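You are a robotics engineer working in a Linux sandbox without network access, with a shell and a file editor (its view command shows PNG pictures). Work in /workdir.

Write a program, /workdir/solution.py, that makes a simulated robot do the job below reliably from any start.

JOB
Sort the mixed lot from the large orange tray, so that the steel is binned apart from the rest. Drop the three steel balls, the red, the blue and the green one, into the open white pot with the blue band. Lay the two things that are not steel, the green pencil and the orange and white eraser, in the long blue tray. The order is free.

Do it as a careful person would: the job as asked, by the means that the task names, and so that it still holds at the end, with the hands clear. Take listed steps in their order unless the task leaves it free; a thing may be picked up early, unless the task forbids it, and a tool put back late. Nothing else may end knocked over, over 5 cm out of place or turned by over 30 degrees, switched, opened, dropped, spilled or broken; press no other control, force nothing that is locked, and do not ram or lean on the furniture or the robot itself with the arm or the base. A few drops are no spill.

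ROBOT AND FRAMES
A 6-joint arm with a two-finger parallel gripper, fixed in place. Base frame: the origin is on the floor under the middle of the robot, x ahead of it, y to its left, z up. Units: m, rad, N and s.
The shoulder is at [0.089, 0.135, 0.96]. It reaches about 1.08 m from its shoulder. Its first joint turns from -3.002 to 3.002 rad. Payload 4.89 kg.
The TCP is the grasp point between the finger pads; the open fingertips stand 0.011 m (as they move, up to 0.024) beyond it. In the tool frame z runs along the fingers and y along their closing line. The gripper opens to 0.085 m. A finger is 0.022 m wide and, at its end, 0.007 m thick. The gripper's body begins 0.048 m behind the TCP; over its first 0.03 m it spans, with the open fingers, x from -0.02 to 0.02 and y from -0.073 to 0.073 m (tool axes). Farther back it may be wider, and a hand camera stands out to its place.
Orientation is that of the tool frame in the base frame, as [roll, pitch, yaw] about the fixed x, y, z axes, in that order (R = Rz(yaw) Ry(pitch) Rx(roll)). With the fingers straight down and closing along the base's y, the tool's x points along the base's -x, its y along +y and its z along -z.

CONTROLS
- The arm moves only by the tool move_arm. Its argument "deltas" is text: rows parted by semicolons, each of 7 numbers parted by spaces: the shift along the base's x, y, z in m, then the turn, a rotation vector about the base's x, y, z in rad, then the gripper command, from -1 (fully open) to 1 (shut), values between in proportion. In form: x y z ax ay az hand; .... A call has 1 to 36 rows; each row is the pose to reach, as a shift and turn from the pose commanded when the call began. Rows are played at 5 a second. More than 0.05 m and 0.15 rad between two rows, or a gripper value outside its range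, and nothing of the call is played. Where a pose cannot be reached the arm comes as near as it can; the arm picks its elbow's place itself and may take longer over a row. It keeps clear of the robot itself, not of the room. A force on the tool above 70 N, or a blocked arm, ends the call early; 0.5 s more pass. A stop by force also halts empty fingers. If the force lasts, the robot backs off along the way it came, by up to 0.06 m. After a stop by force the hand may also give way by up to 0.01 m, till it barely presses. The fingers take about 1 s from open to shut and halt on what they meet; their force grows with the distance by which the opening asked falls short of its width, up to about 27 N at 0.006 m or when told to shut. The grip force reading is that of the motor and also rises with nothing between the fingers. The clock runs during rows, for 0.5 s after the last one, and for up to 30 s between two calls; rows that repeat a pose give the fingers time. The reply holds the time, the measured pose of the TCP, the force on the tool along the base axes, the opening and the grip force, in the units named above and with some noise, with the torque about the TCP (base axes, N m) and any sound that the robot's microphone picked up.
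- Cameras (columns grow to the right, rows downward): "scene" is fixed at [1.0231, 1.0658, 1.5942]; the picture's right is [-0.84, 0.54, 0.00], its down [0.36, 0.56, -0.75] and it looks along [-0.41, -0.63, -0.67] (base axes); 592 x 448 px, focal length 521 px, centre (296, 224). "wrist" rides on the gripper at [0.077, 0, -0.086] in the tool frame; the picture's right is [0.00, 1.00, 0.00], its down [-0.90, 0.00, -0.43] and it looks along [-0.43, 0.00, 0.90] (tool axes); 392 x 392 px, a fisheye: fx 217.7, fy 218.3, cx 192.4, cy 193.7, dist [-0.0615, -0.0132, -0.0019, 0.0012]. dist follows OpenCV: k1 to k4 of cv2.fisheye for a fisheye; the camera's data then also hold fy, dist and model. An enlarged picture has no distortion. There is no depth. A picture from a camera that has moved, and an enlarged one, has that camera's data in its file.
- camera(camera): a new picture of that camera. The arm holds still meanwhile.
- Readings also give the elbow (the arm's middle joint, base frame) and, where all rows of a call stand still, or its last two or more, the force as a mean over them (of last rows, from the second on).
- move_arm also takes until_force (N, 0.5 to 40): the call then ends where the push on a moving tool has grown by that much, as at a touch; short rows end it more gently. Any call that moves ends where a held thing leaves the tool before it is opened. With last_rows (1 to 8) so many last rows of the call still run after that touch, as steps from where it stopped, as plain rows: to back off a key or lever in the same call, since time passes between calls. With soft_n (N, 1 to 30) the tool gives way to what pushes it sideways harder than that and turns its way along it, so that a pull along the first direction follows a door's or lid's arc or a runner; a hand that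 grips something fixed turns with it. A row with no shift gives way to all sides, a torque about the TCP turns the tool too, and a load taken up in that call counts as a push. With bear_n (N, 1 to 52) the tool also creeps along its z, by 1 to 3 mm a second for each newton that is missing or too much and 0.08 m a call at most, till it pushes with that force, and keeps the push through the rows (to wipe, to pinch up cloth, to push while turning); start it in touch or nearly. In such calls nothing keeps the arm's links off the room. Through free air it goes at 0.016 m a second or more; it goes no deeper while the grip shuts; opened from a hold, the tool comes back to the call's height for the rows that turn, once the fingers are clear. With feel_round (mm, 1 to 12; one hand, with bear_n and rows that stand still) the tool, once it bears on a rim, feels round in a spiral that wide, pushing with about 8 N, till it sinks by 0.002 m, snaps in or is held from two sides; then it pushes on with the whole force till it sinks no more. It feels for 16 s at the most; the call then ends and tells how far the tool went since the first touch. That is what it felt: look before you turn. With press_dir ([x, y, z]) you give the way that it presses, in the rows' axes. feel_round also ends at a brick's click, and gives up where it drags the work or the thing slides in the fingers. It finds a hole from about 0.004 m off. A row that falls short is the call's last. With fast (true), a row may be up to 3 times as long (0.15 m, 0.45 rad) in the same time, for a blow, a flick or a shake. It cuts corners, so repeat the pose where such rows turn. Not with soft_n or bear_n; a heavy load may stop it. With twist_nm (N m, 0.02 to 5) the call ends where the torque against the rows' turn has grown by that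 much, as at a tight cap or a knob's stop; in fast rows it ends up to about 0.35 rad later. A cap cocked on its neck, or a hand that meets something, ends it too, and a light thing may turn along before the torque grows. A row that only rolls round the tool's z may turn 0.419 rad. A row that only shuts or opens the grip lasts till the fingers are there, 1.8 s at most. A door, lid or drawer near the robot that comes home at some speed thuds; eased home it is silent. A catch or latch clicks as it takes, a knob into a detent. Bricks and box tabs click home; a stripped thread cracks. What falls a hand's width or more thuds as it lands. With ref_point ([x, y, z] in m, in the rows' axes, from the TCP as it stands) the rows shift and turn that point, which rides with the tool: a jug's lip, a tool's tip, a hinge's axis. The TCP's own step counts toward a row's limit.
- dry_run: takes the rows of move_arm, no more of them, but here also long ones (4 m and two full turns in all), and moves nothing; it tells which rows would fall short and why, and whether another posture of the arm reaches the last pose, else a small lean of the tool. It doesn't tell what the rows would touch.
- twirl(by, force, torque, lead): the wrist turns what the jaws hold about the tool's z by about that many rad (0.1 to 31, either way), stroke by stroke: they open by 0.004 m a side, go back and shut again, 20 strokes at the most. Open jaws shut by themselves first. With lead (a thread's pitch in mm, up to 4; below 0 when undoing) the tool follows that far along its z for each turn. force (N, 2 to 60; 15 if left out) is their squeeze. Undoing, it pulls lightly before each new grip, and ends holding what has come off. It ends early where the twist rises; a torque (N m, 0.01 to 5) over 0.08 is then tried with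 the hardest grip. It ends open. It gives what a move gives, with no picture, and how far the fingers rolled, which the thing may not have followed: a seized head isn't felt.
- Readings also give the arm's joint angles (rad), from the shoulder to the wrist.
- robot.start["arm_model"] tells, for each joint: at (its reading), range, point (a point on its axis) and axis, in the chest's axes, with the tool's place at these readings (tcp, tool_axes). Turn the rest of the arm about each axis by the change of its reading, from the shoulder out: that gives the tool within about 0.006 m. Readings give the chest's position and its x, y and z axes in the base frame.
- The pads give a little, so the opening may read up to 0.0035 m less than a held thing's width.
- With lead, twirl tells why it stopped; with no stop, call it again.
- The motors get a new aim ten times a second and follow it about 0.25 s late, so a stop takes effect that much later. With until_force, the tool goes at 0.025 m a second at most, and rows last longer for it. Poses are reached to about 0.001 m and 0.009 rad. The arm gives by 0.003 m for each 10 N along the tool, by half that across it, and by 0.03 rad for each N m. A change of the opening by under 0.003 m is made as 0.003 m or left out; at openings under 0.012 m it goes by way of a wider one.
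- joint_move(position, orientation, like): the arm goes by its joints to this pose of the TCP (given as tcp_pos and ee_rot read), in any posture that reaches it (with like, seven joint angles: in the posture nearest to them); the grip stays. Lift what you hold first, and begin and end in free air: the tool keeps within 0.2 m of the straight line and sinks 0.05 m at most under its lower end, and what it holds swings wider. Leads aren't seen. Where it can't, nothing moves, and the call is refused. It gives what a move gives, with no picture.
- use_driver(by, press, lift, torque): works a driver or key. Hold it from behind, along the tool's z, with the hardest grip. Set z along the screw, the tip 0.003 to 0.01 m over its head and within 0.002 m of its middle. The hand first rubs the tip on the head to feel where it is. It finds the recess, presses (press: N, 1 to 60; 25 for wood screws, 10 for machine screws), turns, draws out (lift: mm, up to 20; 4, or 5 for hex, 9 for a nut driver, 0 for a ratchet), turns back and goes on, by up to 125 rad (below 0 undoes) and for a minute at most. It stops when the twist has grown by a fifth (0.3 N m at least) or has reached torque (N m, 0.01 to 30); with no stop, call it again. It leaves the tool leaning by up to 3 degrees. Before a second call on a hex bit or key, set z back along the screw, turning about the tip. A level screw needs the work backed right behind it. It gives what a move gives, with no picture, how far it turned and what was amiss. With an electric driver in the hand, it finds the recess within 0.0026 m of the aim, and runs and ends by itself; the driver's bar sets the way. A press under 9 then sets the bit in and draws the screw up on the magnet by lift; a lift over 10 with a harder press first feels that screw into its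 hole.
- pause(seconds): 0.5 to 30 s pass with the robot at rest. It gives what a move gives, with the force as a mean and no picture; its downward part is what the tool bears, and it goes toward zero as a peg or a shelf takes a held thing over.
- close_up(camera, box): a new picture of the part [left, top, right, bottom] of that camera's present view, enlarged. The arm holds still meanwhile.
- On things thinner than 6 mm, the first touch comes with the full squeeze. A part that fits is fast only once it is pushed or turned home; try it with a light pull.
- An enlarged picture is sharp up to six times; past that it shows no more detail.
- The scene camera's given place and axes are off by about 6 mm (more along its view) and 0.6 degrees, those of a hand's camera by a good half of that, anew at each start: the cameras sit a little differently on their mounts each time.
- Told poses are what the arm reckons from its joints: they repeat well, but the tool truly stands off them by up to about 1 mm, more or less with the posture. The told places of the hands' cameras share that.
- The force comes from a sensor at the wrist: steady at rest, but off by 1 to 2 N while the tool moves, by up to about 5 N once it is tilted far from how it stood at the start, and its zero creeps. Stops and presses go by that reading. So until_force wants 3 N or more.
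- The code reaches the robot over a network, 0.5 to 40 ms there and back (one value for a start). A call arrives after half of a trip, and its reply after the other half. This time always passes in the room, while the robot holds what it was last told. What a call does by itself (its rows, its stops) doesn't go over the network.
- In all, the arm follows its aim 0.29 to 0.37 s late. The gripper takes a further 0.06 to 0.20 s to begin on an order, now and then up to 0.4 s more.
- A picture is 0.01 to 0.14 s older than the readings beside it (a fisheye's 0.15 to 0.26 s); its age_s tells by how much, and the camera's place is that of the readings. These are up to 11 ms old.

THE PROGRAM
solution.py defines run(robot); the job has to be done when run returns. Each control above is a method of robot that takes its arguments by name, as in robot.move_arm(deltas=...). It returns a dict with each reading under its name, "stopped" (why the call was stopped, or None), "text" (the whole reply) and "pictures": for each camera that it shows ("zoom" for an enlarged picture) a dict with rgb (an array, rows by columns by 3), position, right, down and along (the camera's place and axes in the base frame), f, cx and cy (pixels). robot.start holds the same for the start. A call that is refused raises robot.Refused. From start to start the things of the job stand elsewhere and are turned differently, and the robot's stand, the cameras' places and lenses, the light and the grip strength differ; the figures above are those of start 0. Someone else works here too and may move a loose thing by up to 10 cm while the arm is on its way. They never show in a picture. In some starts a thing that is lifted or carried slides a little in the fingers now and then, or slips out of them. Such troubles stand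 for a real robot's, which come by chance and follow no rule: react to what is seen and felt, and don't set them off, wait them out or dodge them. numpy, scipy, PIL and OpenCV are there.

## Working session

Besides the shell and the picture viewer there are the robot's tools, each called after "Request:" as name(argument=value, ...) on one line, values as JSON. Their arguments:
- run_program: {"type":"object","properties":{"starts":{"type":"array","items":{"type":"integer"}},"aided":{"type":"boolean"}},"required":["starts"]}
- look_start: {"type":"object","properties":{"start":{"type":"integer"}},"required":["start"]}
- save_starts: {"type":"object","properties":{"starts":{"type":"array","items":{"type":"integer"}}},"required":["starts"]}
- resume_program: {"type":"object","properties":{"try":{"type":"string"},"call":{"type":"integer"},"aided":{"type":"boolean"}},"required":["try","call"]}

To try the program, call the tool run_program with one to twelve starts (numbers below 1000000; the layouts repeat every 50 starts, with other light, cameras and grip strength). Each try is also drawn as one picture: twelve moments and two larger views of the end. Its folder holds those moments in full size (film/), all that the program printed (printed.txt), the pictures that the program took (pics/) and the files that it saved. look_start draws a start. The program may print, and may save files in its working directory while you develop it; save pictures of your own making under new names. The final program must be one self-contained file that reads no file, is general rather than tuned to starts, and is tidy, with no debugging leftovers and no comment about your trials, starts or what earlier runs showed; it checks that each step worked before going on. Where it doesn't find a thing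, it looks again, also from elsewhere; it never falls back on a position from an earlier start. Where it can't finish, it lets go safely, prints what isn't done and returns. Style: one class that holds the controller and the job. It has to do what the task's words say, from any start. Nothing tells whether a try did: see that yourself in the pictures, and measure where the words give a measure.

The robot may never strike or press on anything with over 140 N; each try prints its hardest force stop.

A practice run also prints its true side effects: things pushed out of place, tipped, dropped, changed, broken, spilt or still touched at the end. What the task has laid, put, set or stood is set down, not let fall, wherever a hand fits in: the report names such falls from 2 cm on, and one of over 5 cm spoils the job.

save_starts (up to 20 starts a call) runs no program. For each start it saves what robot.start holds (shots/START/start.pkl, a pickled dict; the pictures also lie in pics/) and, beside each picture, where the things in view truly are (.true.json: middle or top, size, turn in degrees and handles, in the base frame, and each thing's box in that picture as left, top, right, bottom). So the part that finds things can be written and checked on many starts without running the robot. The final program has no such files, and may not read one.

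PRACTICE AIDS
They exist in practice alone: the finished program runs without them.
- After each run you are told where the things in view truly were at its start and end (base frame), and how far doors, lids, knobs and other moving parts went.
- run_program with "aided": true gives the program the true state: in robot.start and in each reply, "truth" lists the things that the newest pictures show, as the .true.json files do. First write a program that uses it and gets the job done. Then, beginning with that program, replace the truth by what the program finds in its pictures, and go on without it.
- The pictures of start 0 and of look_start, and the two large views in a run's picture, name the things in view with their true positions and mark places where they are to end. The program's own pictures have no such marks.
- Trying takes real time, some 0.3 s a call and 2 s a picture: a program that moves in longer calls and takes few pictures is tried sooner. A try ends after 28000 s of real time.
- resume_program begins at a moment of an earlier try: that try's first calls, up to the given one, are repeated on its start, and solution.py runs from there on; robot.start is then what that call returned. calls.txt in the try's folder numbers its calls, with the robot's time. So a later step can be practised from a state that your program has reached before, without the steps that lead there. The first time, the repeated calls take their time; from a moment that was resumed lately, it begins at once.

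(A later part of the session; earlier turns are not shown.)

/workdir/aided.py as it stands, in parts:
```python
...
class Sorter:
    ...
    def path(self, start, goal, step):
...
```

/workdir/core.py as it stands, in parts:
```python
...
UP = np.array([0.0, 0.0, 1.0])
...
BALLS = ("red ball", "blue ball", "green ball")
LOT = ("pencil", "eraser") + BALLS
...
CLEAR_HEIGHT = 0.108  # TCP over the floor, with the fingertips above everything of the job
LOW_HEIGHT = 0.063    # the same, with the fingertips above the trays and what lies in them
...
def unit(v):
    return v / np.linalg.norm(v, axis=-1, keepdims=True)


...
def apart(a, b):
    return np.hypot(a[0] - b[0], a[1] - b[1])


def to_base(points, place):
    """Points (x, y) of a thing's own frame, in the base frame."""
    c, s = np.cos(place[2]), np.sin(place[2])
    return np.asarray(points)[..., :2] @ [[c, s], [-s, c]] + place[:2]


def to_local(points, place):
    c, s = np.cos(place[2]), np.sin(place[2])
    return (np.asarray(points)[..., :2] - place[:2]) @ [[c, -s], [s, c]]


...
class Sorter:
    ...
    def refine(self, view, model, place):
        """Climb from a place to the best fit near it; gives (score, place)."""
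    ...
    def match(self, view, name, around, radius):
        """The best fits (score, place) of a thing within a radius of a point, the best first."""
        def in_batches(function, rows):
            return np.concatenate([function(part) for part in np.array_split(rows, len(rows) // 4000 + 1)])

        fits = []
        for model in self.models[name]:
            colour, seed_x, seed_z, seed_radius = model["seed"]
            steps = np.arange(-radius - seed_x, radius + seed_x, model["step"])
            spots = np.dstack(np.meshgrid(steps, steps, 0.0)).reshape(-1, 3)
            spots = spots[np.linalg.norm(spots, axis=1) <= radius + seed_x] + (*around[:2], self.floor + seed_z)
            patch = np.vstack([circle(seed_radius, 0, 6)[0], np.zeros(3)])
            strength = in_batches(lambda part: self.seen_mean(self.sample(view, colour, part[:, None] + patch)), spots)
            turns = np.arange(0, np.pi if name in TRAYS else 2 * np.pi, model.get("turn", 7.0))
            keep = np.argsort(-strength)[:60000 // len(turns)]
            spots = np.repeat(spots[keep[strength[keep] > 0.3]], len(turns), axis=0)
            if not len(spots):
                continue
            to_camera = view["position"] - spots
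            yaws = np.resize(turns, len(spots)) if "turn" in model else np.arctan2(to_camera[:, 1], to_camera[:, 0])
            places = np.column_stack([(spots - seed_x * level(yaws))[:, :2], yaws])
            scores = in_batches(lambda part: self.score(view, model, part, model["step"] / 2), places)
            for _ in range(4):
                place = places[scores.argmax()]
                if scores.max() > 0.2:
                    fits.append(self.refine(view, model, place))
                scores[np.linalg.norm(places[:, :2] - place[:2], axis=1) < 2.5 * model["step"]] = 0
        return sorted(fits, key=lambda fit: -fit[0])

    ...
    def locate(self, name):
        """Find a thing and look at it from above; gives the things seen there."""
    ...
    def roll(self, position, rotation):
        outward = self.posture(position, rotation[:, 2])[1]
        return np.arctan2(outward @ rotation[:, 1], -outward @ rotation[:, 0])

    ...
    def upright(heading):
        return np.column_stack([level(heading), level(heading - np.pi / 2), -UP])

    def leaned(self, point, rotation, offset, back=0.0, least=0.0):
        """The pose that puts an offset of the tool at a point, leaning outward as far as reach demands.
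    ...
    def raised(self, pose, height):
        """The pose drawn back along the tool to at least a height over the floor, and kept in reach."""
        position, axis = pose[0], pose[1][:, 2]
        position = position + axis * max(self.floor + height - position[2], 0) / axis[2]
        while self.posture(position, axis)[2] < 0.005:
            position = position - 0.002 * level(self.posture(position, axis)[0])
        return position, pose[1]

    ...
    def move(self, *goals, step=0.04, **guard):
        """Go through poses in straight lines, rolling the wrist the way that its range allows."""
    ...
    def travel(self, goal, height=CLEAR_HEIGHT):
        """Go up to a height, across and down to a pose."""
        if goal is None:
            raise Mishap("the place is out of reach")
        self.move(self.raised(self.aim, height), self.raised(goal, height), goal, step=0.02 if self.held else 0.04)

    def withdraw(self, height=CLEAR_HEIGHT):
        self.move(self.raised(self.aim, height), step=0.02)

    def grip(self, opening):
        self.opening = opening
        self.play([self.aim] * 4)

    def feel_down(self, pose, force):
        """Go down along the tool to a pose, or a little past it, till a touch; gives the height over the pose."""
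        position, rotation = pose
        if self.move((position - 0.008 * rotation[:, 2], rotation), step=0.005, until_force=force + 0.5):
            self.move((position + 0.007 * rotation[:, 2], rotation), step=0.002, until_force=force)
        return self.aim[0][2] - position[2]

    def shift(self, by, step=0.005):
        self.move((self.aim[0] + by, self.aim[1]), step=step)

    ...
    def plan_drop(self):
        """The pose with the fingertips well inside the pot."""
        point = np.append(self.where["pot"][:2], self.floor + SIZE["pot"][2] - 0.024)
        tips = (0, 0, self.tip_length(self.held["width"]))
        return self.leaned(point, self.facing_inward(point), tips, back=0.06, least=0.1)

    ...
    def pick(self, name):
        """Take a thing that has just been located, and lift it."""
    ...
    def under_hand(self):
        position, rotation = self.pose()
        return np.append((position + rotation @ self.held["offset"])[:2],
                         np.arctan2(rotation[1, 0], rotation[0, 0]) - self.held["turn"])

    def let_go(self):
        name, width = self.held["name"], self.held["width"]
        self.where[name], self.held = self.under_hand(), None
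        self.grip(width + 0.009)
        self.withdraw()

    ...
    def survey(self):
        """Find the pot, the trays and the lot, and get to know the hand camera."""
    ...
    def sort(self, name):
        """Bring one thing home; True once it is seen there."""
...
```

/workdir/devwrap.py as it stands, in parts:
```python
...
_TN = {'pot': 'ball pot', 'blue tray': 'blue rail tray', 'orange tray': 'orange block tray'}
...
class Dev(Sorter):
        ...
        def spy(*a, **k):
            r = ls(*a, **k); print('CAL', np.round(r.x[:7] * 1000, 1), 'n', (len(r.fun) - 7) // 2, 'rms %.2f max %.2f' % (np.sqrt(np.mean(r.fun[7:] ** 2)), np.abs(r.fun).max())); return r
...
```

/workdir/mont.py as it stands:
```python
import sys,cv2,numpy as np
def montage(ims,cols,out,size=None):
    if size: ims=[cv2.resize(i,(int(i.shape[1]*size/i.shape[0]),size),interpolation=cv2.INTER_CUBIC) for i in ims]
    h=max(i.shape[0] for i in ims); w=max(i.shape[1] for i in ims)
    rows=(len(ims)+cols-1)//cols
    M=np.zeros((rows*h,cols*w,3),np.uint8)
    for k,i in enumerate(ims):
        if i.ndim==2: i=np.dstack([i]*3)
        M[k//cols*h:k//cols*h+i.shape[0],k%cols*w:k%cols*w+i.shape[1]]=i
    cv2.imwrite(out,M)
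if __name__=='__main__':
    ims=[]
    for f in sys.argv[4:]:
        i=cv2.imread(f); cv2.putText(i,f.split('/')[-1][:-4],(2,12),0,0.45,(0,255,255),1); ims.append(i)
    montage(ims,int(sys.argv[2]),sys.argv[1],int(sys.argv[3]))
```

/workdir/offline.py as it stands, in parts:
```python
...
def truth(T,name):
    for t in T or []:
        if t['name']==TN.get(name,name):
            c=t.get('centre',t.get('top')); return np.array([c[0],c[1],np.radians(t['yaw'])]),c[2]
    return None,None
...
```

Request:
run_program(starts=[15,24,29,58,2,4,6,7], aided=true)

```text
start 15: the program ran to its end; ended at 260 s after 189 calls; force stops 0; side effects: none; picture: runs/010_start15/film.png
truly, at the start (base frame, m): ball pot middle [1.011, 0.242, 0.83], turned 61.0 degrees; eraser middle [0.672, 0.573, 0.808], turned -45.0 degrees; blue rail tray top [0.448, 0.808, 0.802], turned 177.0 degrees; pencil middle [0.661, 0.491, 0.806], turned -45.0 degrees
truly, at the end (base frame, m): ball pot middle [1.011, 0.242, 0.83], turned 61.0 degrees; eraser middle [0.449, 0.821, 0.808], turned -4.0 degrees; blue rail tray top [0.448, 0.808, 0.802], turned 177.0 degrees; pencil middle [0.449, 0.785, 0.806], turned -3.0 degrees; blue rail tray middle [0.448, 0.808, 0.807], turned 177.0 degrees; bench scale tare button middle [0.595, 0.889, 0.819], slid to -0.0 (shut 0.0, open 0.002); orange battery middle [0.674, 0.778, 0.807], turned -41.0 degrees; orange battery middle [0.696, 0.8, 0.807], turned -53.0 degrees; yellow battery tray middle [0.704, 0.774, 0.805], turned -39.0 degrees; bench scale middle [0.608, 0.99, 0.809], turned -40.0 degrees; grey battery middle [0.725, 0.757, 0.807], turned 33.0 degrees; silver ball middle [0.799, 0.706, 0.811], turned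 -45.0 degrees; orange block tray middle [0.69, 0.52, 0.808], turned -45.0 degrees; battery tester middle [0.811, 0.836, 0.808], turned -37.0 degrees; wooden ball dish middle [0.803, 0.689, 0.811], turned -45.0 degrees; test key middle [0.821, 0.817, 0.818], slid to -0.0 (shut 0.0, open 0.003)
truly, parts that move: green lever turns from 0 (shut) to 360 (open) degrees: -0 at the start, -0 to -0 on the way, -0 at the end; lift switch slides from 0 (shut) to 5 (open) mm: 0 at the start, 0 to 0 on the way, 0 at the end; bench scale tare button slides from 0 (shut) to 2 (open) mm: -0 at the start, -0 to -0 on the way, -0 at the end; yellow release key slides from 0 (shut) to 5 (open) mm: -0 at the start, -0 to -0 on the way, -0 at the end; test key slides from 0 (shut) to 3 (open) mm: -0 at the start, -0 to -0 on the way, -0 at the end
eraser: the eraser has moved
Everything is sorted.
END 260.4 cpu 23

start 24: the program ran to its end; ended at 243 s after 175 calls; force stops 0; side effects: none; picture: runs/010_start24/film.png
truly, at the start (base frame, m): ball pot middle [0.775, 0.376, 0.83], turned -155.0 degrees; eraser middle [0.424, 0.608, 0.808], turned -45.0 degrees; blue rail tray top [0.134, 0.815, 0.802], turned 177.0 degrees; pencil middle [0.414, 0.527, 0.806], turned -45.0 degrees; orange block tray middle [0.442, 0.555, 0.808], turned -45.0 degrees
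truly, at the end (base frame, m): eraser middle [0.134, 0.829, 0.808], turned -3.0 degrees; blue rail tray top [0.134, 0.815, 0.802], turned 177.0 degrees; pencil middle [0.135, 0.792, 0.806], turned -2.0 degrees; blue rail tray middle [0.134, 0.815, 0.807], turned 177.0 degrees; bench scale tare button middle [0.347, 0.924, 0.819], slid to -0.0 (shut 0.0, open 0.002); orange battery middle [0.427, 0.813, 0.807], turned -41.0 degrees; orange battery middle [0.448, 0.835, 0.807], turned -53.0 degrees; bench scale middle [0.361, 1.025, 0.809], turned -40.0 degrees; yellow battery tray middle [0.456, 0.81, 0.805], turned -39.0 degrees; grey battery middle [0.478, 0.792, 0.807], turned 33.0 degrees; orange block tray middle [0.442, 0.555, 0.808], turned -45.0 degrees
truly, parts that move: green lever turns from 0 (shut) to 360 (open) degrees: -0 at the start, -0 to -0 on the way, -0 at the end; lift switch slides from 0 (shut) to 5 (open) mm: 0 at the start, 0 to 0 on the way, 0 at the end; bench scale tare button slides from 0 (shut) to 2 (open) mm: -0 at the start, -0 to -0 on the way, -0 at the end; yellow release key slides from 0 (shut) to 5 (open) mm: -0 at the start, -0 to -0 on the way, -0 at the end; test key slides from 0 (shut) to 3 (open) mm: -0 at the start, -0 to -0 on the way, -0 at the end
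Everything is sorted.
END 243.2 cpu 20

start 29: the program ran to its end; ended at 245 s after 181 calls; force stops 0; side effects: none; picture: runs/010_start29/film.png
truly, at the start (base frame, m): red ball middle [0.795, 0.534, 0.808], turned -45.0 degrees; ball pot middle [0.94, 0.243, 0.83], turned -11.0 degrees; blue ball middle [0.764, 0.509, 0.808], turned -45.0 degrees; green ball middle [0.753, 0.562, 0.808], turned -45.0 degrees; eraser middle [0.707, 0.608, 0.808], turned -45.0 degrees; blue rail tray top [0.407, 0.795, 0.802], turned -32.0 degrees; pencil middle [0.697, 0.527, 0.806], turned -45.0 degrees
truly, at the end (base frame, m): ball pot middle [0.941, 0.243, 0.83], turned -11.0 degrees; eraser middle [0.415, 0.807, 0.808], turned -32.0 degrees; blue rail tray top [0.407, 0.795, 0.802], turned -32.0 degrees; pencil middle [0.394, 0.776, 0.806], turned -32.0 degrees; blue rail tray middle [0.407, 0.795, 0.807], turned -32.0 degrees; bench scale tare button middle [0.63, 0.924, 0.819], slid to -0.0 (shut 0.0, open 0.002); orange battery middle [0.709, 0.813, 0.807], turned -41.0 degrees; orange battery middle [0.731, 0.835, 0.807], turned -53.0 degrees; yellow battery tray middle [0.739, 0.81, 0.805], turned -39.0 degrees; bench scale middle [0.643, 1.025, 0.809], turned -40.0 degrees; grey battery middle [0.761, 0.792, 0.807], turned 33.0 degrees; orange block tray middle [0.725, 0.555, 0.808], turned -45.0 degrees
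truly, parts that move: green lever turns from 0 (shut) to 360 (open) degrees: -0 at the start, -0 to -0 on the way, -0 at the end; yellow release key slides from 0 (shut) to 5 (open) mm: -0 at the start, -0 to -0 on the way, -0 at the end; bench scale tare button slides from 0 (shut) to 2 (open) mm: -0 at the start, -0 to -0 on the way, -0 at the end; test key slides from 0 (shut) to 3 (open) mm: -0 at the start, -0 to -0 on the way, -0 at the end
Everything is sorted.
END 244.7 cpu 20

start 58: the program ran to its end; ended at 271 s after 188 calls; force stops 0; side effects: none; picture: runs/010_start58/film.png
truly, at the start (base frame, m): ball pot middle [0.932, 0.403, 0.83], turned 109.0 degrees; green ball middle [0.682, 0.562, 0.808], turned -45.0 degrees; eraser middle [0.636, 0.608, 0.808], turned -45.0 degrees; blue rail tray top [0.407, 0.836, 0.802], turned 168.0 degrees; pencil middle [0.626, 0.527, 0.806], turned -45.0 degrees; orange block tray middle [0.654, 0.555, 0.808], turned -45.0 degrees
truly, at the end (base frame, m): ball pot middle [0.932, 0.403, 0.83], turned 109.0 degrees; eraser middle [0.413, 0.851, 0.808], turned -12.0 degrees; blue rail tray top [0.407, 0.836, 0.802], turned 168.0 degrees; pencil middle [0.401, 0.816, 0.806], turned -12.0 degrees; blue rail tray middle [0.407, 0.836, 0.807], turned 168.0 degrees; bench scale tare button middle [0.56, 0.924, 0.819], slid to -0.0 (shut 0.0, open 0.002); orange battery middle [0.639, 0.813, 0.807], turned -41.0 degrees; orange battery middle [0.661, 0.835, 0.807], turned -53.0 degrees; yellow battery tray middle [0.668, 0.81, 0.805], turned -39.0 degrees; bench scale middle [0.573, 1.025, 0.809], turned -40.0 degrees; grey battery middle [0.69, 0.792, 0.807], turned 33.0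 degrees; orange block tray middle [0.654, 0.555, 0.808], turned -45.0 degrees; silver ball middle [0.764, 0.741, 0.811], turned -45.0 degrees; wooden ball dish middle [0.767, 0.725, 0.811], turned -45.0 degrees; battery tester middle [0.776, 0.871, 0.808], turned -37.0 degrees; test key middle [0.785, 0.852, 0.818], slid to -0.0 (shut 0.0, open 0.003)
truly, parts that move: green lever turns from 0 (shut) to 360 (open) degrees: -0 at the start, -0 to -0 on the way, -0 at the end; yellow release key slides from 0 (shut) to 5 (open) mm: -0 at the start, -0 to -0 on the way, -0 at the end; bench scale tare button slides from 0 (shut) to 2 (open) mm: -0 at the start, -0 to -0 on the way, -0 at the end; test key slides from 0 (shut) to 3 (open) mm: -0 at the start, -0 to -0 on the way, -0 at the end; teal release key slides from 0 (shut) to 5 (open) mm: -0 at the start, -0 to -0 on the way, -0 at the end
eraser: stopped in row 12: the held thing left the tool; the commanded pose is now the measured one
Everything is sorted.
END 271.0 cpu 24

start 2: the program ran to its end; ended at 242 s after 178 calls; force stops 0; side effects: none; picture: runs/010_start2/film.png
truly, at the start (base frame, m): ball pot middle [0.942, 0.351, 0.83], turned 41.0 degrees; eraser middle [0.672, 0.643, 0.808], turned -45.0 degrees; blue rail tray top [0.457, 0.783, 0.802], turned 166.0 degrees; pencil middle [0.661, 0.562, 0.806], turned -45.0 degrees
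truly, at the end (base frame, m): ball pot middle [0.942, 0.351, 0.83], turned 41.0 degrees; eraser middle [0.461, 0.796, 0.808], turned -14.0 degrees; blue rail tray top [0.458, 0.783, 0.802], turned 166.0 degrees; pencil middle [0.45, 0.762, 0.806], turned -14.0 degrees; blue rail tray middle [0.458, 0.783, 0.807], turned 166.0 degrees; bench scale tare button middle [0.595, 0.959, 0.819], slid to -0.0 (shut 0.0, open 0.002); orange battery middle [0.674, 0.848, 0.807], turned -41.0 degrees; orange battery middle [0.696, 0.87, 0.807], turned -53.0 degrees; yellow battery tray middle [0.704, 0.845, 0.805], turned -39.0 degrees; grey battery middle [0.725, 0.827, 0.807], turned 33.0 degrees; orange block tray middle [0.69, 0.59, 0.808], turned -45.0 degrees; bench scale middle [0.608, 1.061, 0.809], turned -40.0 degrees; silver ball middle [0.799, 0.776, 0.811], turned -45.0 degrees; wooden ball dish middle [0.803, 0.76, 0.811], turned -45.0 degrees; test key middle [0.821, 0.888, 0.818], slid to -0.0 (shut 0.0, open 0.003); battery tester middle [0.811, 0.907, 0.808], turned -37.0 degrees
truly, parts that move: green lever turns from 0 (shut) to 360 (open) degrees: -0 at the start, -0 to -0 on the way, -0 at the end; yellow release key slides from 0 (shut) to 5 (open) mm: -0 at the start, -0 to -0 on the way, -0 at the end; bench scale tare button slides from 0 (shut) to 2 (open) mm: -0 at the start, -0 to -0 on the way, -0 at the end; test key slides from 0 (shut) to 3 (open) mm: -0 at the start, -0 to -0 on the way, -0 at the end; lift switch slides from 0 (shut) to 5 (open) mm: 0 at the start, 0 to 0 on the way, 0 at the end; tester bay contact spring slides from 0 (shut) to 2 (open) mm: -0 at the start, -0 to -0 on the way, -0 at the end
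Everything is sorted.
END 241.5 cpu 19

start 4: the program ran to its end; ended at 240 s after 178 calls; force stops 0; side effects: none; picture: runs/010_start4/film.png
truly, at the start (base frame, m): ball pot middle [0.894, 0.479, 0.83], turned -104.0 degrees; eraser middle [0.671, 0.644, 0.808], turned -45.0 degrees; blue rail tray top [0.495, 0.813, 0.802], turned -5.0 degrees; pencil middle [0.661, 0.562, 0.806], turned -45.0 degrees
truly, at the end (base frame, m): ball pot middle [0.894, 0.479, 0.83], turned -104.0 degrees; eraser middle [0.497, 0.829, 0.808], turned -6.0 degrees; blue rail tray top [0.495, 0.813, 0.802], turned -5.0 degrees; pencil middle [0.49, 0.791, 0.806], turned -5.0 degrees; blue rail tray middle [0.495, 0.813, 0.807], turned -5.0 degrees; orange battery middle [0.674, 0.849, 0.807], turned -41.0 degrees; bench scale tare button middle [0.595, 0.96, 0.819], slid to -0.0 (shut 0.0, open 0.002); orange battery middle [0.696, 0.871, 0.807], turned -53.0 degrees; yellow battery tray middle [0.703, 0.845, 0.805], turned -39.0 degrees; grey battery middle [0.725, 0.828, 0.807], turned 33.0 degrees; orange block tray middle [0.689, 0.591, 0.808], turned -45.0 degrees; bench scale middle [0.608, 1.061, 0.809], turned -40.0 degrees; silver ball middle [0.799, 0.777, 0.811], turned -45.0 degrees; wooden ball dish middle [0.802, 0.76, 0.811], turned -45.0 degrees; test key middle [0.82, 0.888, 0.818], slid to -0.0 (shut 0.0, open 0.003); battery tester middle [0.811, 0.907, 0.808], turned -37.0 degrees
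truly, parts that move: green lever turns from 0 (shut) to 360 (open) degrees: -0 at the start, -0 to -0 on the way, -0 at the end; yellow release key slides from 0 (shut) to 5 (open) mm: -0 at the start, -0 to -0 on the way, -0 at the end; bench scale tare button slides from 0 (shut) to 2 (open) mm: -0 at the start, -0 to -0 on the way, -0 at the end; test key slides from 0 (shut) to 3 (open) mm: -0 at the start, -0 to -0 on the way, -0 at the end
Everything is sorted.
END 240.3 cpu 21

start 6: the program ran to its end; ended at 264 s after 204 calls; force stops 0; side effects: none; picture: runs/010_start6/film.png
truly, at the start (base frame, m): red ball middle [0.725, 0.463, 0.808], turned -45.0 degrees; ball pot middle [0.887, 0.237, 0.83], turned 101.0 degrees; blue ball middle [0.693, 0.439, 0.808], turned -45.0 degrees; green ball middle [0.682, 0.492, 0.808], turned -45.0 degrees; eraser middle [0.636, 0.538, 0.808], turned -45.0 degrees; blue rail tray top [0.383, 0.738, 0.802], turned 149.0 degrees; pencil middle [0.626, 0.456, 0.806], turned -45.0 degrees
truly, at the end (base frame, m): red ball middle [0.87, 0.225, 0.808], turned 13.0 degrees; ball pot middle [0.887, 0.237, 0.83], turned 101.0 degrees; green ball middle [0.897, 0.267, 0.808], turned 96.0 degrees; eraser middle [0.391, 0.751, 0.808], turned -32.0 degrees; blue rail tray top [0.383, 0.738, 0.802], turned 148.0 degrees; pencil middle [0.357, 0.73, 0.806], turned -32.0 degrees; blue rail tray middle [0.383, 0.738, 0.807], turned 148.0 degrees; bench scale tare button middle [0.559, 0.854, 0.819], slid to -0.0 (shut 0.0, open 0.002); orange battery middle [0.638, 0.742, 0.807], turned -41.0 degrees; orange battery middle [0.66, 0.765, 0.807], turned -53.0 degrees; bench scale middle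 [0.572, 0.955, 0.809], turned -40.0 degrees; yellow battery tray middle [0.668, 0.739, 0.805], turned -39.0 degrees; grey battery middle [0.69, 0.722, 0.807], turned 33.0 degrees; orange block tray middle [0.654, 0.485, 0.808], turned -45.0 degrees; silver ball middle [0.763, 0.671, 0.811], turned -45.0 degrees; wooden ball dish middle [0.767, 0.654, 0.811], turned -45.0 degrees
truly, parts that move: green lever turns from 0 (shut) to 360 (open) degrees: -0 at the start, -0 to -0 on the way, -0 at the end; yellow release key slides from 0 (shut) to 5 (open) mm: -0 at the start, -0 to -0 on the way, -0 at the end; bench scale tare button slides from 0 (shut) to 2 (open) mm: -0 at the start, -0 to -0 on the way, -0 at the end; test key slides from 0 (shut) to 3 (open) mm: -0 at the start, -0 to -0 on the way, -0 at the end; tester bay contact spring slides from 0 (shut) to 2 (open) mm: -0 at the start, -0 to -0 on the way, -0 at the end
pencil: stopped in row 19: the held thing left the tool; the commanded pose is now the measured one
Everything is sorted.
END 264.0 cpu 23

start 7: the program ran to its end; ended at 242 s after 172 calls; force stops 0; side effects: none; picture: runs/010_start7/film.png
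truly, at the start (base frame, m): red ball middle [0.689, 0.569, 0.808], turned -45.0 degrees; ball pot middle [0.816, 0.317, 0.83], turned 78.0 degrees; eraser middle [0.601, 0.643, 0.808], turned -45.0 degrees; blue rail tray top [0.289, 0.849, 0.802], turned 167.0 degrees; pencil middle [0.59, 0.562, 0.806], turned -45.0 degrees
truly, at the end (base frame, m): red ball middle [0.785, 0.318, 0.808], turned -123.0 degrees; ball pot middle [0.816, 0.317, 0.83], turned 78.0 degrees; green ball middle [0.83, 0.315, 0.808], turned -143.0 degrees; eraser middle [0.296, 0.86, 0.808], turned -12.0 degrees; blue rail tray top [0.289, 0.849, 0.802], turned 167.0 degrees; pencil middle [0.285, 0.828, 0.806], turned -13.0 degrees; blue rail tray middle [0.289, 0.849, 0.807], turned 167.0 degrees; bench scale tare button middle [0.524, 0.959, 0.819], slid to -0.0 (shut 0.0, open 0.002); orange battery middle [0.603, 0.848, 0.807], turned -41.0 degrees; orange battery middle [0.625, 0.87, 0.807], turned -53.0 degrees; bench scale middle [0.537, 1.061, 0.809], turned -40.0 degrees; yellow battery tray middle [0.633, 0.845, 0.805], turned -39.0 degrees; grey battery middle [0.655, 0.827, 0.807], turned 33.0 degrees; orange block tray middle [0.619, 0.591, 0.808], turned -45.0 degrees
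truly, parts that move: green lever turns from 0 (shut) to 360 (open) degrees: -0 at the start, -0 to -0 on the way, -0 at the end; yellow release key slides from 0 (shut) to 5 (open) mm: -0 at the start, -0 to -0 on the way, -0 at the end; bench scale tare button slides from 0 (shut) to 2 (open) mm: -0 at the start, -0 to -0 on the way, -0 at the end; test key slides from 0 (shut) to 3 (open) mm: -0 at the start, -0 to -0 on the way, -0 at the end
Everything is sorted.
END 241.6 cpu 20
```

```bash
cd /workdir && cat > summ.py <<'E'
import sys,glob,re,numpy as np,os
from collections import defaultdict
R=defaultdict(list)
for d in sorted(glob.glob(sys.argv[1])):
    if not os.path.exists(d+'/dev.txt'): continue
    cal=False; T=open(d+'/dev.txt').read().splitlines()
    print('==',d,[l for l in T if l.startswith('CAL')],T[-2:])
    for l in T:
        if l.startswith('CAL'): cal=True
        m=re.search(r"#(\d+) (\w+?)_.*: find (.*?) (\[.*?\]) (None|\[.*?\]) ?(?:err (.*))?",l)
        if m:
            sc=[float(x.split('/')[0] or 0) for x in eval(m[4])]
            key=(m[2],re.sub('(red|green) ball','ball',m[3]))
            if m[5]=='None': print('   MISS',l.strip()); continue
            e=[abs(float(x)) for x in m[6].split()] if m[6] and cal else [0,0]
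            R[key].append((sc[-1],*(e+[0])[:3],d[5:]+'#'+m[1]))
        elif re.search('STOP|TRUE (?!\w+ ball)',l) or not l.startswith((' ','GRASP','CAL','END','Every')): print('  ',l[:190])
for k,a in sorted(R.items()):
    w=[x[-1] for x in a]; a=np.array([x[:-1] for x in a])
    print(f'{k[0]:9} {k[1]:12} n={len(a):3} score min {a[:,0].min():.2f} ({w[a[:,0].argmin()]}) med {np.median(a[:,0]):.2f} err med {np.round(np.median(a[:,1:],0),1)} max {a[:,1:].max(0)} ({w[a[:,1:3].max(1).argmax()]})')
E
python3 summ.py 'runs/010*'; grep -A14 STOP runs/010_start6/dev.txt runs/010_start58/dev.txt -h
```

```text
== runs/010_start15 ['CAL [ -3.2  -2.3   5.8  -0.2  10.1  -4.4 804. ] n 18 rms 0.59 max 1.76'] ['Everything is sorted.', 'END 260.4 cpu 23']
      [91.4] TRUE eraser [ 0.672  0.573 -0.785  0.808] -> [0.642 0.498 0.808] -45.0 tilt 0
   MISS [91.4] #40 pick_eraser_zoom: find eraser ['0.55/0.55', '0.55/0.53'] None
   eraser: the eraser has moved
   MISS [122.9] #48 lay_eraser_zoom: find pencil ['', ''] None
== runs/010_start2 ['CAL [  0.2   4.   -0.1   5.3  -1.1  -4.6 802. ] n 18 rms 0.29 max 1.34'] ['Everything is sorted.', 'END 241.5 cpu 19']
== runs/010_start24 ['CAL [  1.3  -0.6  -4.7   5.3  -1.1  -4.7 801.5] n 18 rms 0.66 max 2.20'] ['Everything is sorted.', 'END 243.2 cpu 20']
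== runs/010_start29 ['CAL [  0.1   2.4   3.2   9.   -5.4  -0.7 802.6] n 18 rms 0.54 max 1.14'] ['Everything is sorted.', 'END 244.7 cpu 20']
== runs/010_start4 ['CAL [  2.    1.3  -2.4   2.7  -1.2  -2.5 802.8] n 18 rms 0.38 max 1.44'] ['Everything is sorted.', 'END 240.3 cpu 21']
   MISS [83.6] #36 locate_eraser_zoom: find blue ball ['', ''] None
== runs/010_start58 ['CAL [  0.3  -0.3  -0.1   7.1  -0.9   1.9 801.8] n 18 rms 0.48 max 1.35'] ['Everything is sorted.', 'END 271.0 cpu 24']
      [101.2] STOP stopped in row 12: the held thing left the tool; the commanded pose is now the measured one [0.4939, 0.7595, 0.8643] 0.0 , 1.0]] stopped in row 12: the held thing left the to
   eraser: stopped in row 12: the held thing left the tool; the commanded pose is now the measured one
== runs/010_start6 ['CAL [ -0.8  -2.6   6.9  -5.2  -0.6  -2.7 802.4] n 18 rms 0.35 max 1.23'] ['Everything is sorted.', 'END 264.0 cpu 23']
      [63.8] STOP stopped in row 19: the held thing left the tool; the commanded pose is now the measured one [0.3943, 0.6952, 0.8644] 0.0  stopped in row 19: the held thing left the tool; the 
   pencil: stopped in row 19: the held thing left the tool; the commanded pose is now the measured one
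== runs/010_start7 ['CAL [  0.1  -0.5   4.7  -0.5   0.    1.8 802.6] n 18 rms 0.33 max 0.83'] ['Everything is sorted.', 'END 241.6 cpu 20']
calibrate ball         n= 96 score min 0.91 (010_start4#22) med 0.95 err med [0. 0. 0.] max [0. 0. 0.] (010_start15#18)
calibrate blue ball    n= 48 score min 0.83 (010_start24#16) med 0.93 err med [0. 0. 0.] max [0. 0. 0.] (010_start15#18)
drop      pot          n= 26 score min 0.86 (010_start15#64) med 0.89 err med [0.6 1.  0. ] max [1.7 1.6 0. ] (010_start4#48)
lay       blue tray    n= 19 score min 0.84 (010_start15#34) med 0.89 err med [0.7 0.2 0.2] max [5.3 1.  0.6] (010_start7#36)
lay       pencil       n=  7 score min 0.90 (010_start24#38) med 0.92 err med [2.3 0.7 0.4] max [22.8  0.9  1. ] (010_start24#38)
locate    ball         n=152 score min 0.86 (010_start15#44) med 0.91 err med [0.6 0.6 0. ] max [2.  2.4 0. ] (010_start15#68)
locate    blue ball    n= 80 score min 0.81 (010_start15#38) med 0.90 err med [0.6 0.6 0. ] max [2.2 1.9 0. ] (010_start7#66)
locate    blue tray    n= 44 score min 0.81 (010_start6#34) med 0.88 err med [0.4 0.2 0.1] max [2.4 3.4 0.6] (010_start6#34)
locate    eraser       n= 44 score min 0.90 (010_start24#34) med 0.95 err med [0.8 0.5 0.2] max [2.8 1.7 1. ] (010_start2#34)
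locate    orange tray  n= 54 score min 0.64 (010_start58#38) med 0.80 err med [0.6 0.5 0. ] max [14.5  3.1  1.4] (010_start58#38)
locate    pencil       n= 45 score min 0.84 (010_start7#30) med 0.92 err med [1.1 0.6 0.2] max [60.5  1.9  2.5] (010_start58#38)
locate    pot          n= 58 score min 0.70 (010_start24#2) med 0.87 err med [0.7 0.4 0. ] max [2.4 1.6 0. ] (010_start15#68)
pick      ball         n= 16 score min 0.95 (010_start24#62) med 0.96 err med [0.4 0.4 0. ] max [2.  1.5 0. ] (010_start7#42)
pick      blue ball    n=  8 score min 0.88 (010_start24#52) med 0.91 err med [0.8 0.4 0. ] max [1.8 2.1 0. ] (010_start7#50)
pick      eraser       n=  9 score min 0.91 (010_start4#38) med 0.92 err med [1.4 0.4 0.1] max [2.1 2.1 0.6] (010_start15#46)
pick      pencil       n= 10 score min 0.86 (010_start6#36) med 0.91 err med [1.4 0.6 0.4] max [17.9  2.1  2.7] (010_start6#36)
survey    ball         n= 16 score min 0.89 (010_start4#12) med 0.94 err med [0. 0. 0.] max [0. 0. 0.] (010_start15#16)
survey    blue ball    n=  8 score min 0.85 (010_start4#12) med 0.92 err med [0. 0. 0.] max [0. 0. 0.] (010_start15#16)
survey    eraser       n=  8 score min 0.91 (010_start4#12) med 0.93 err med [0. 0. 0.] max [0. 0. 0.] (010_start15#16)
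survey    pencil       n=  8 score min 0.85 (010_start15#16) med 0.90 err med [0. 0. 0.] max [0. 0. 0.] (010_start15#16)
   [63.8] STOP stopped in row 19: the held thing left the tool; the commanded pose is now the measured one [0.3943, 0.6952, 0.8644] 0.0  stopped in row 19: the held thing left the tool; the commanded pose is now the measured one
pencil: stopped in row 19: the held thing left the tool; the commanded pose is now the measured one
  [63.8] let go pencil w 0.0 at [0.394 0.695 0.864] lean 0.01 F [0.1, 0.0, 0.0]
  [69.9] #32 locate_pencil_zoom: find pencil ['0.86/0.84'] [0.455 0.638 5.629] err 20.1 -0.9 2.5
  [72.1] #34 locate_pencil_zoom: find pencil ['0.87'] [0.448 0.644 5.629] err 11.3 -0.9 2.5
  [72.1] #34 locate_pencil_zoom: find blue tray ['0.85/0.71', '0.81/0.70'] [0.381 0.735 2.591] err 0.6 3.4 -0.6
GRASP pencil {'tips': [0.0205, -0.0157, 0.0], 'rotation': [0.0, 0.0, -1.0], 'opening': 0.0234, 'width': 0.0074, 'turn': 3.1416, 'room': 0.008} t 0.0
  [77.2] #36 pick_pencil_zoom: find pencil ['0.86/0.82'] [0.453 0.64  5.625] err 17.9 -0.6 2.3
  [79.0] #38 pick_pencil_zoom: find pencil ['0.86'] [0.453 0.64  5.632] err 17.5 -0.4 2.7
  [84.6] touch h=-2.3 z=0.8242 aimerr [-0.   0.3  0.2] xyerr [0.1 0.2] F [0.0, -0.1, 1.0] lean 0.00
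  [87.5] shut 0.0072 F [-0.2, -0.3, 0.3]
  [91.8] #40 lay_pencil_zoom: find blue tray ['0.89/0.84'] [0.382 0.738 2.581] err 0.7 0.4 -0.1
  [97.6] touch h=-1.4 z=0.8263 aimerr [ 0.4 -0.4 -0. ] xyerr [-0.2 -0. ] F [0.2, 0.3, 0.9] lean 0.00
  [98.7] let go pencil w 0.0072 at [0.393 0.707 0.827] lean 0.00 F [0.0, -0.2, 0.4]
  [105.3] #42 locate_pencil_zoom: find pencil ['0.92'] [0.358 0.729 5.722] err 1.2 -0.2 -0.1
--
   [101.2] STOP stopped in row 12: the held thing left the tool; the commanded pose is now the measured one [0.4939, 0.7595, 0.8643] 0.0 , 1.0]] stopped in row 12: the held thing left the tool; the commanded pose is now the measured one
eraser: stopped in row 12: the held thing left the tool; the commanded pose is now the measured one
  [101.2] let go eraser w 0.0 at [0.494 0.76  0.864] lean 0.04 F [0.5, 0.0, 0.3]
  [107.7] #36 locate_eraser_zoom: find eraser ['0.96/0.86'] [0.525 0.728 5.975] err -2.0 1.1 0.3
  [110.3] #38 locate_eraser_zoom: find eraser ['0.97/0.86'] [0.526 0.727 5.969] err -1.4 0.9 -0.0
  [110.3] #38 locate_eraser_zoom: find blue tray ['0.90/0.69', '0.82/0.67'] [0.408 0.834 2.931] err -1.7 1.8 -0.1
  [110.3] #38 locate_eraser_zoom: find orange tray ['0.59/0.50', '0.64/0.57'] [0.642 0.563 2.331] err -14.5 -2.8 -1.4
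  [110.3] #38 locate_eraser_zoom: find pencil ['0.87/0.80', '0.86/0.79'] [0.342 0.83  2.918] err -60.5 1.0 -0.8
GRASP eraser {'tips': [0.0, 0.0, 0.0], 'rotation': [0.0, 0.0, -1.0], 'opening': 0.038, 'width': 0.022, 'turn': 3.1416, 'room': 0.008} t 0.0
  [116.9] #40 pick_eraser_zoom: find eraser ['0.95/0.85'] [0.525 0.727 5.969] err -2.1 0.5 -0.0
  [122.8] touch h=-2.4 z=0.8222 aimerr [-0.2  0.2  0.1] xyerr [-0.2 -0.1] F [-0.1, 0.0, 0.6] lean 0.00
  [126.2] shut 0.0219 F [0.2, 0.2, 0.4]
  [131.0] #42 lay_eraser_zoom: find blue tray ['0.90/0.82'] [0.407 0.836 2.925] err -0.3 -0.2 -0.4
  [131.0] #42 lay_eraser_zoom: find pencil ['0.94/0.91'] [0.401 0.816 6.067] err 0.4 0.3 -0.4
  [138.0] touch h=2.0 z=0.8288 aimerr [-0.   0.6 -0.2] xyerr [-0.   0.1] F [-0.1, 0.5, 1.8] lean 0.06/workdir/summ.py:17: SyntaxWarning: invalid escape sequence '\w'
  elif re.search('STOP|TRUE (?!\w+ ball)',l) or not l.startswith((' ','GRASP','CAL','END','Every')): print('  ',l[:190])
```

```bash
cd /workdir && sed -i "s/re.search('STOP/re.search(r'STOP/" summ.py && cat > showk.py <<'E'
import sys,pickle,cv2,re
from mont import montage
ims=[]
for a in sys.argv[3:]:
    d,ks=a.split('#'); L=pickle.load(open('runs/'+d+'/log.pkl','rb'))
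    for k in map(int,ks.split(',')):
        e=L[k]
        for c,p in e['pictures'].items():
            i=p['rgb'][...,::-1].copy(); cv2.putText(i,f"{d[4:]} {k} {e['tag']}",(2,12),0,0.45,(0,255,255),1); ims.append(i)
montage(ims,int(sys.argv[1]),'pics/a.png',int(sys.argv[2]))
E
python3 showk.py 4 392 010_start6#33,34,36 010_start58#37,38 010_start7#35,36 010_start4#36 010_start15#38,48 010_start24#2,38
```

```text
(no output)
```

View /workdir/pics/a.png

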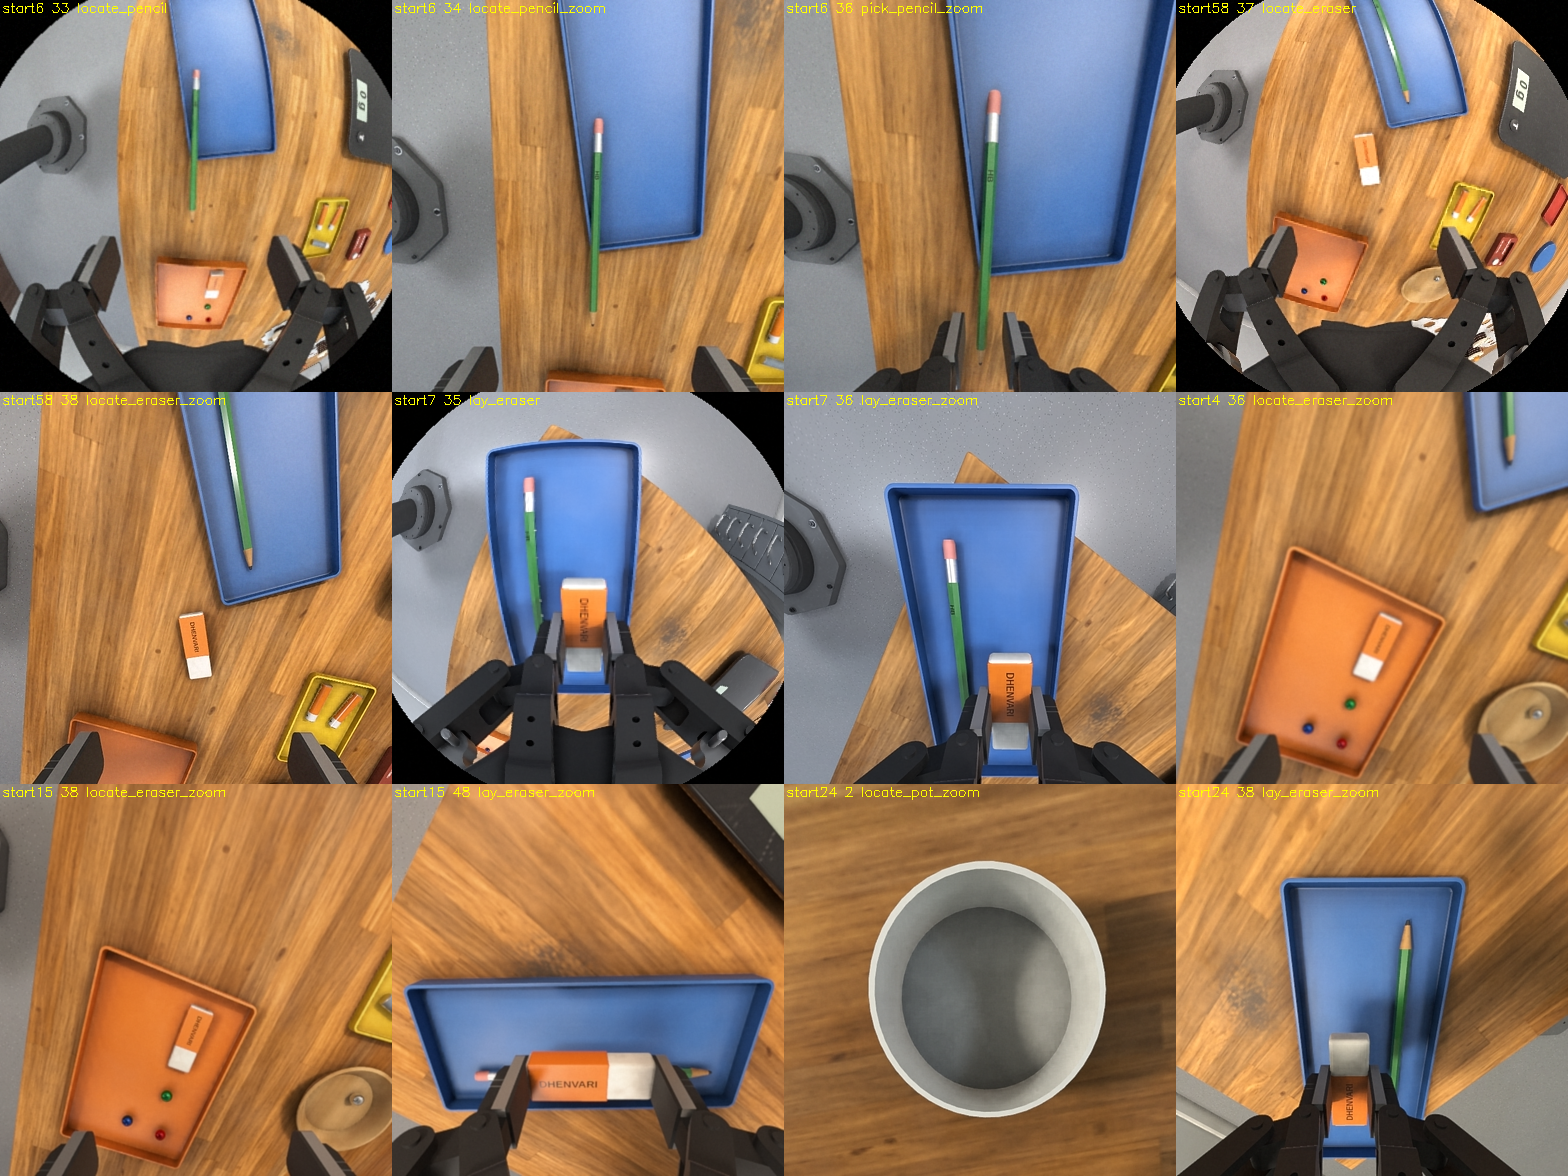

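```bash
cd /workdir && python3 - <<'E'
s=open('core.py').read()
s=s.replace('''        fits = []
        for model in self.models[name]:
''','''        fits = []
        for model in self.models[name]:
            if around is self.where.get(name):
                fits.append(self.refine(view, model, around))
''')
s=s.replace('''        return sorted(fits, key=lambda fit: -fit[0])''','''        return sorted(fits, key=lambda fit: 0.05 * apart(fit[1], around) / radius - fit[0])''')
open('core.py','w').write(s)
E
cat > pre_common.py <<'E'


def T(spy, name):
    return spy.truth[_TN.get(name, name)][:3].copy()


def put(S, spy, name, xy, yaw=None, keep=0.0):
    S.locate(name); S.pick(name)
    yaw = S.under_hand()[2] if yaw is None else yaw
    poses = [S.leaned(np.append(xy, S.floor + keep), S.upright(yaw + S.held['turn'] + f), S.held['offset'], back=0.04) for f in (0, np.pi)]
    pose = min([p for p in poses if p], key=lambda p: abs(S.roll(*p) - S.roll(*S.aim)))
    S.travel(S.raised(pose, LOW_HEIGHT)); S.feel_down(pose, 4) if not keep else S.move(pose, step=0.005)
    S.shift(0.001 * UP); S.let_go()


def push(S, spy, a, b, heading, step=0.003, h=0.002):
    """shut fingertips from a to b; heading = tool x"""
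    poses = [S.leaned(np.append(a, S.floor + h), S.upright(heading + f), (0, 0, 0.0243), back=0.04) for f in (0, np.pi)]
    pose = min([p for p in poses if p], key=lambda p: abs(S.roll(*p) - S.roll(*S.aim)))
    S.grip(0.002); S.travel(S.raised(pose, LOW_HEIGHT)); S.move(pose, step=0.005, until_force=4)
    S.shift(np.append(np.subtract(b, a), 0), step=step); S.withdraw()


def show(S, spy, names):
    S.locate('orange tray'); t = T(spy, 'orange tray')
    for n in names: print('STAGED', n, np.round(to_local(T(spy, n), t) * 1000, 1), np.round(np.degrees(T(spy, n)[2] - t[2])), np.round(spy.truth[n][3], 3))


def finish(S):
    for name in LOT: S.sort(name)
    left = [name for name in reversed(LOT) if not S.sort(name)]
    print('LEFT', left)
E
cat > pre1.py <<'E'


def prestep(S, spy):
    S.survey()
    t = T(spy, 'orange tray'); t[2] = -np.pi / 4; B = lambda x, y: to_base(np.array([x, y]), t)
    ix, iy = 0.0975, 0.0675
    # pencil against the near wall
    push(S, spy, B(0, -0.02), B(0, -iy + 0.0072 + 0.012), t[2] + np.pi / 2)
    # eraser into the far-left corner
    push(S, spy, B(-0.05, -0.005), B(-0.05, iy - 0.022 - 0.0115), t[2] + np.pi / 2)
    push(S, spy, B(0.0, iy - 0.016), B(-ix + 0.062 + 0.0115, iy - 0.016), t[2])
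    # red ball into the far-right corner
    p = to_local(T(spy, 'red ball'), t); d = unit(np.array([ix, iy]) - 0.00635 - p)
    push(S, spy, B(*(p - 0.022 * d)), B(*(np.array([ix, iy]) - 0.00635 - 0.021 * d)), t[2] + np.arctan2(d[1], d[0]) + np.pi / 2, step=0.005)
    show(S, spy, LOT)
    finish(S)
E
cat > pre2.py <<'E'


def prestep(S, spy):
    S.survey()
    for name, step, part in (('red ball', 0.02, 0.35), ('blue ball', 0.01, 0.5)):
        S.locate(name); S.pick(name)
        goal = S.raised(S.plan_drop(), CLEAR_HEIGHT); S.withdraw()
        a = S.aim; n = int(np.linalg.norm(goal[0] - a[0]) / step); rows = []
        for k in range(1, min(n, 36) + 1):
            rows.append(' '.join('%.4f' % v for v in (*((goal[0] - a[0]) * k / n * 0.8), 0, 0, 0, 1 if k < part * n else 0.3)))
        S.reading = spy.move_arm(deltas=';'.join(rows)); S.aim = S.pose(); S.opening = 0.03
        S.where[name] = S.under_hand(); S.held = None
        print('LETGO from', a[0], 'to', goal[0], 'speed', step * 5 * 0.8)
        for k in range(6):
            spy.camera(camera='scene'); spy.camera(camera='wrist'); print('BALL', spy.clock, spy.truth[name]); S.reading = spy.pause(seconds=0.5)
    for n in BALLS: print(n, S.sort(n))
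E
cat core.py devwrap.py pre_common.py pre2.py > solution.py; python3 -c "import solution"
```

```text
(no output)
```

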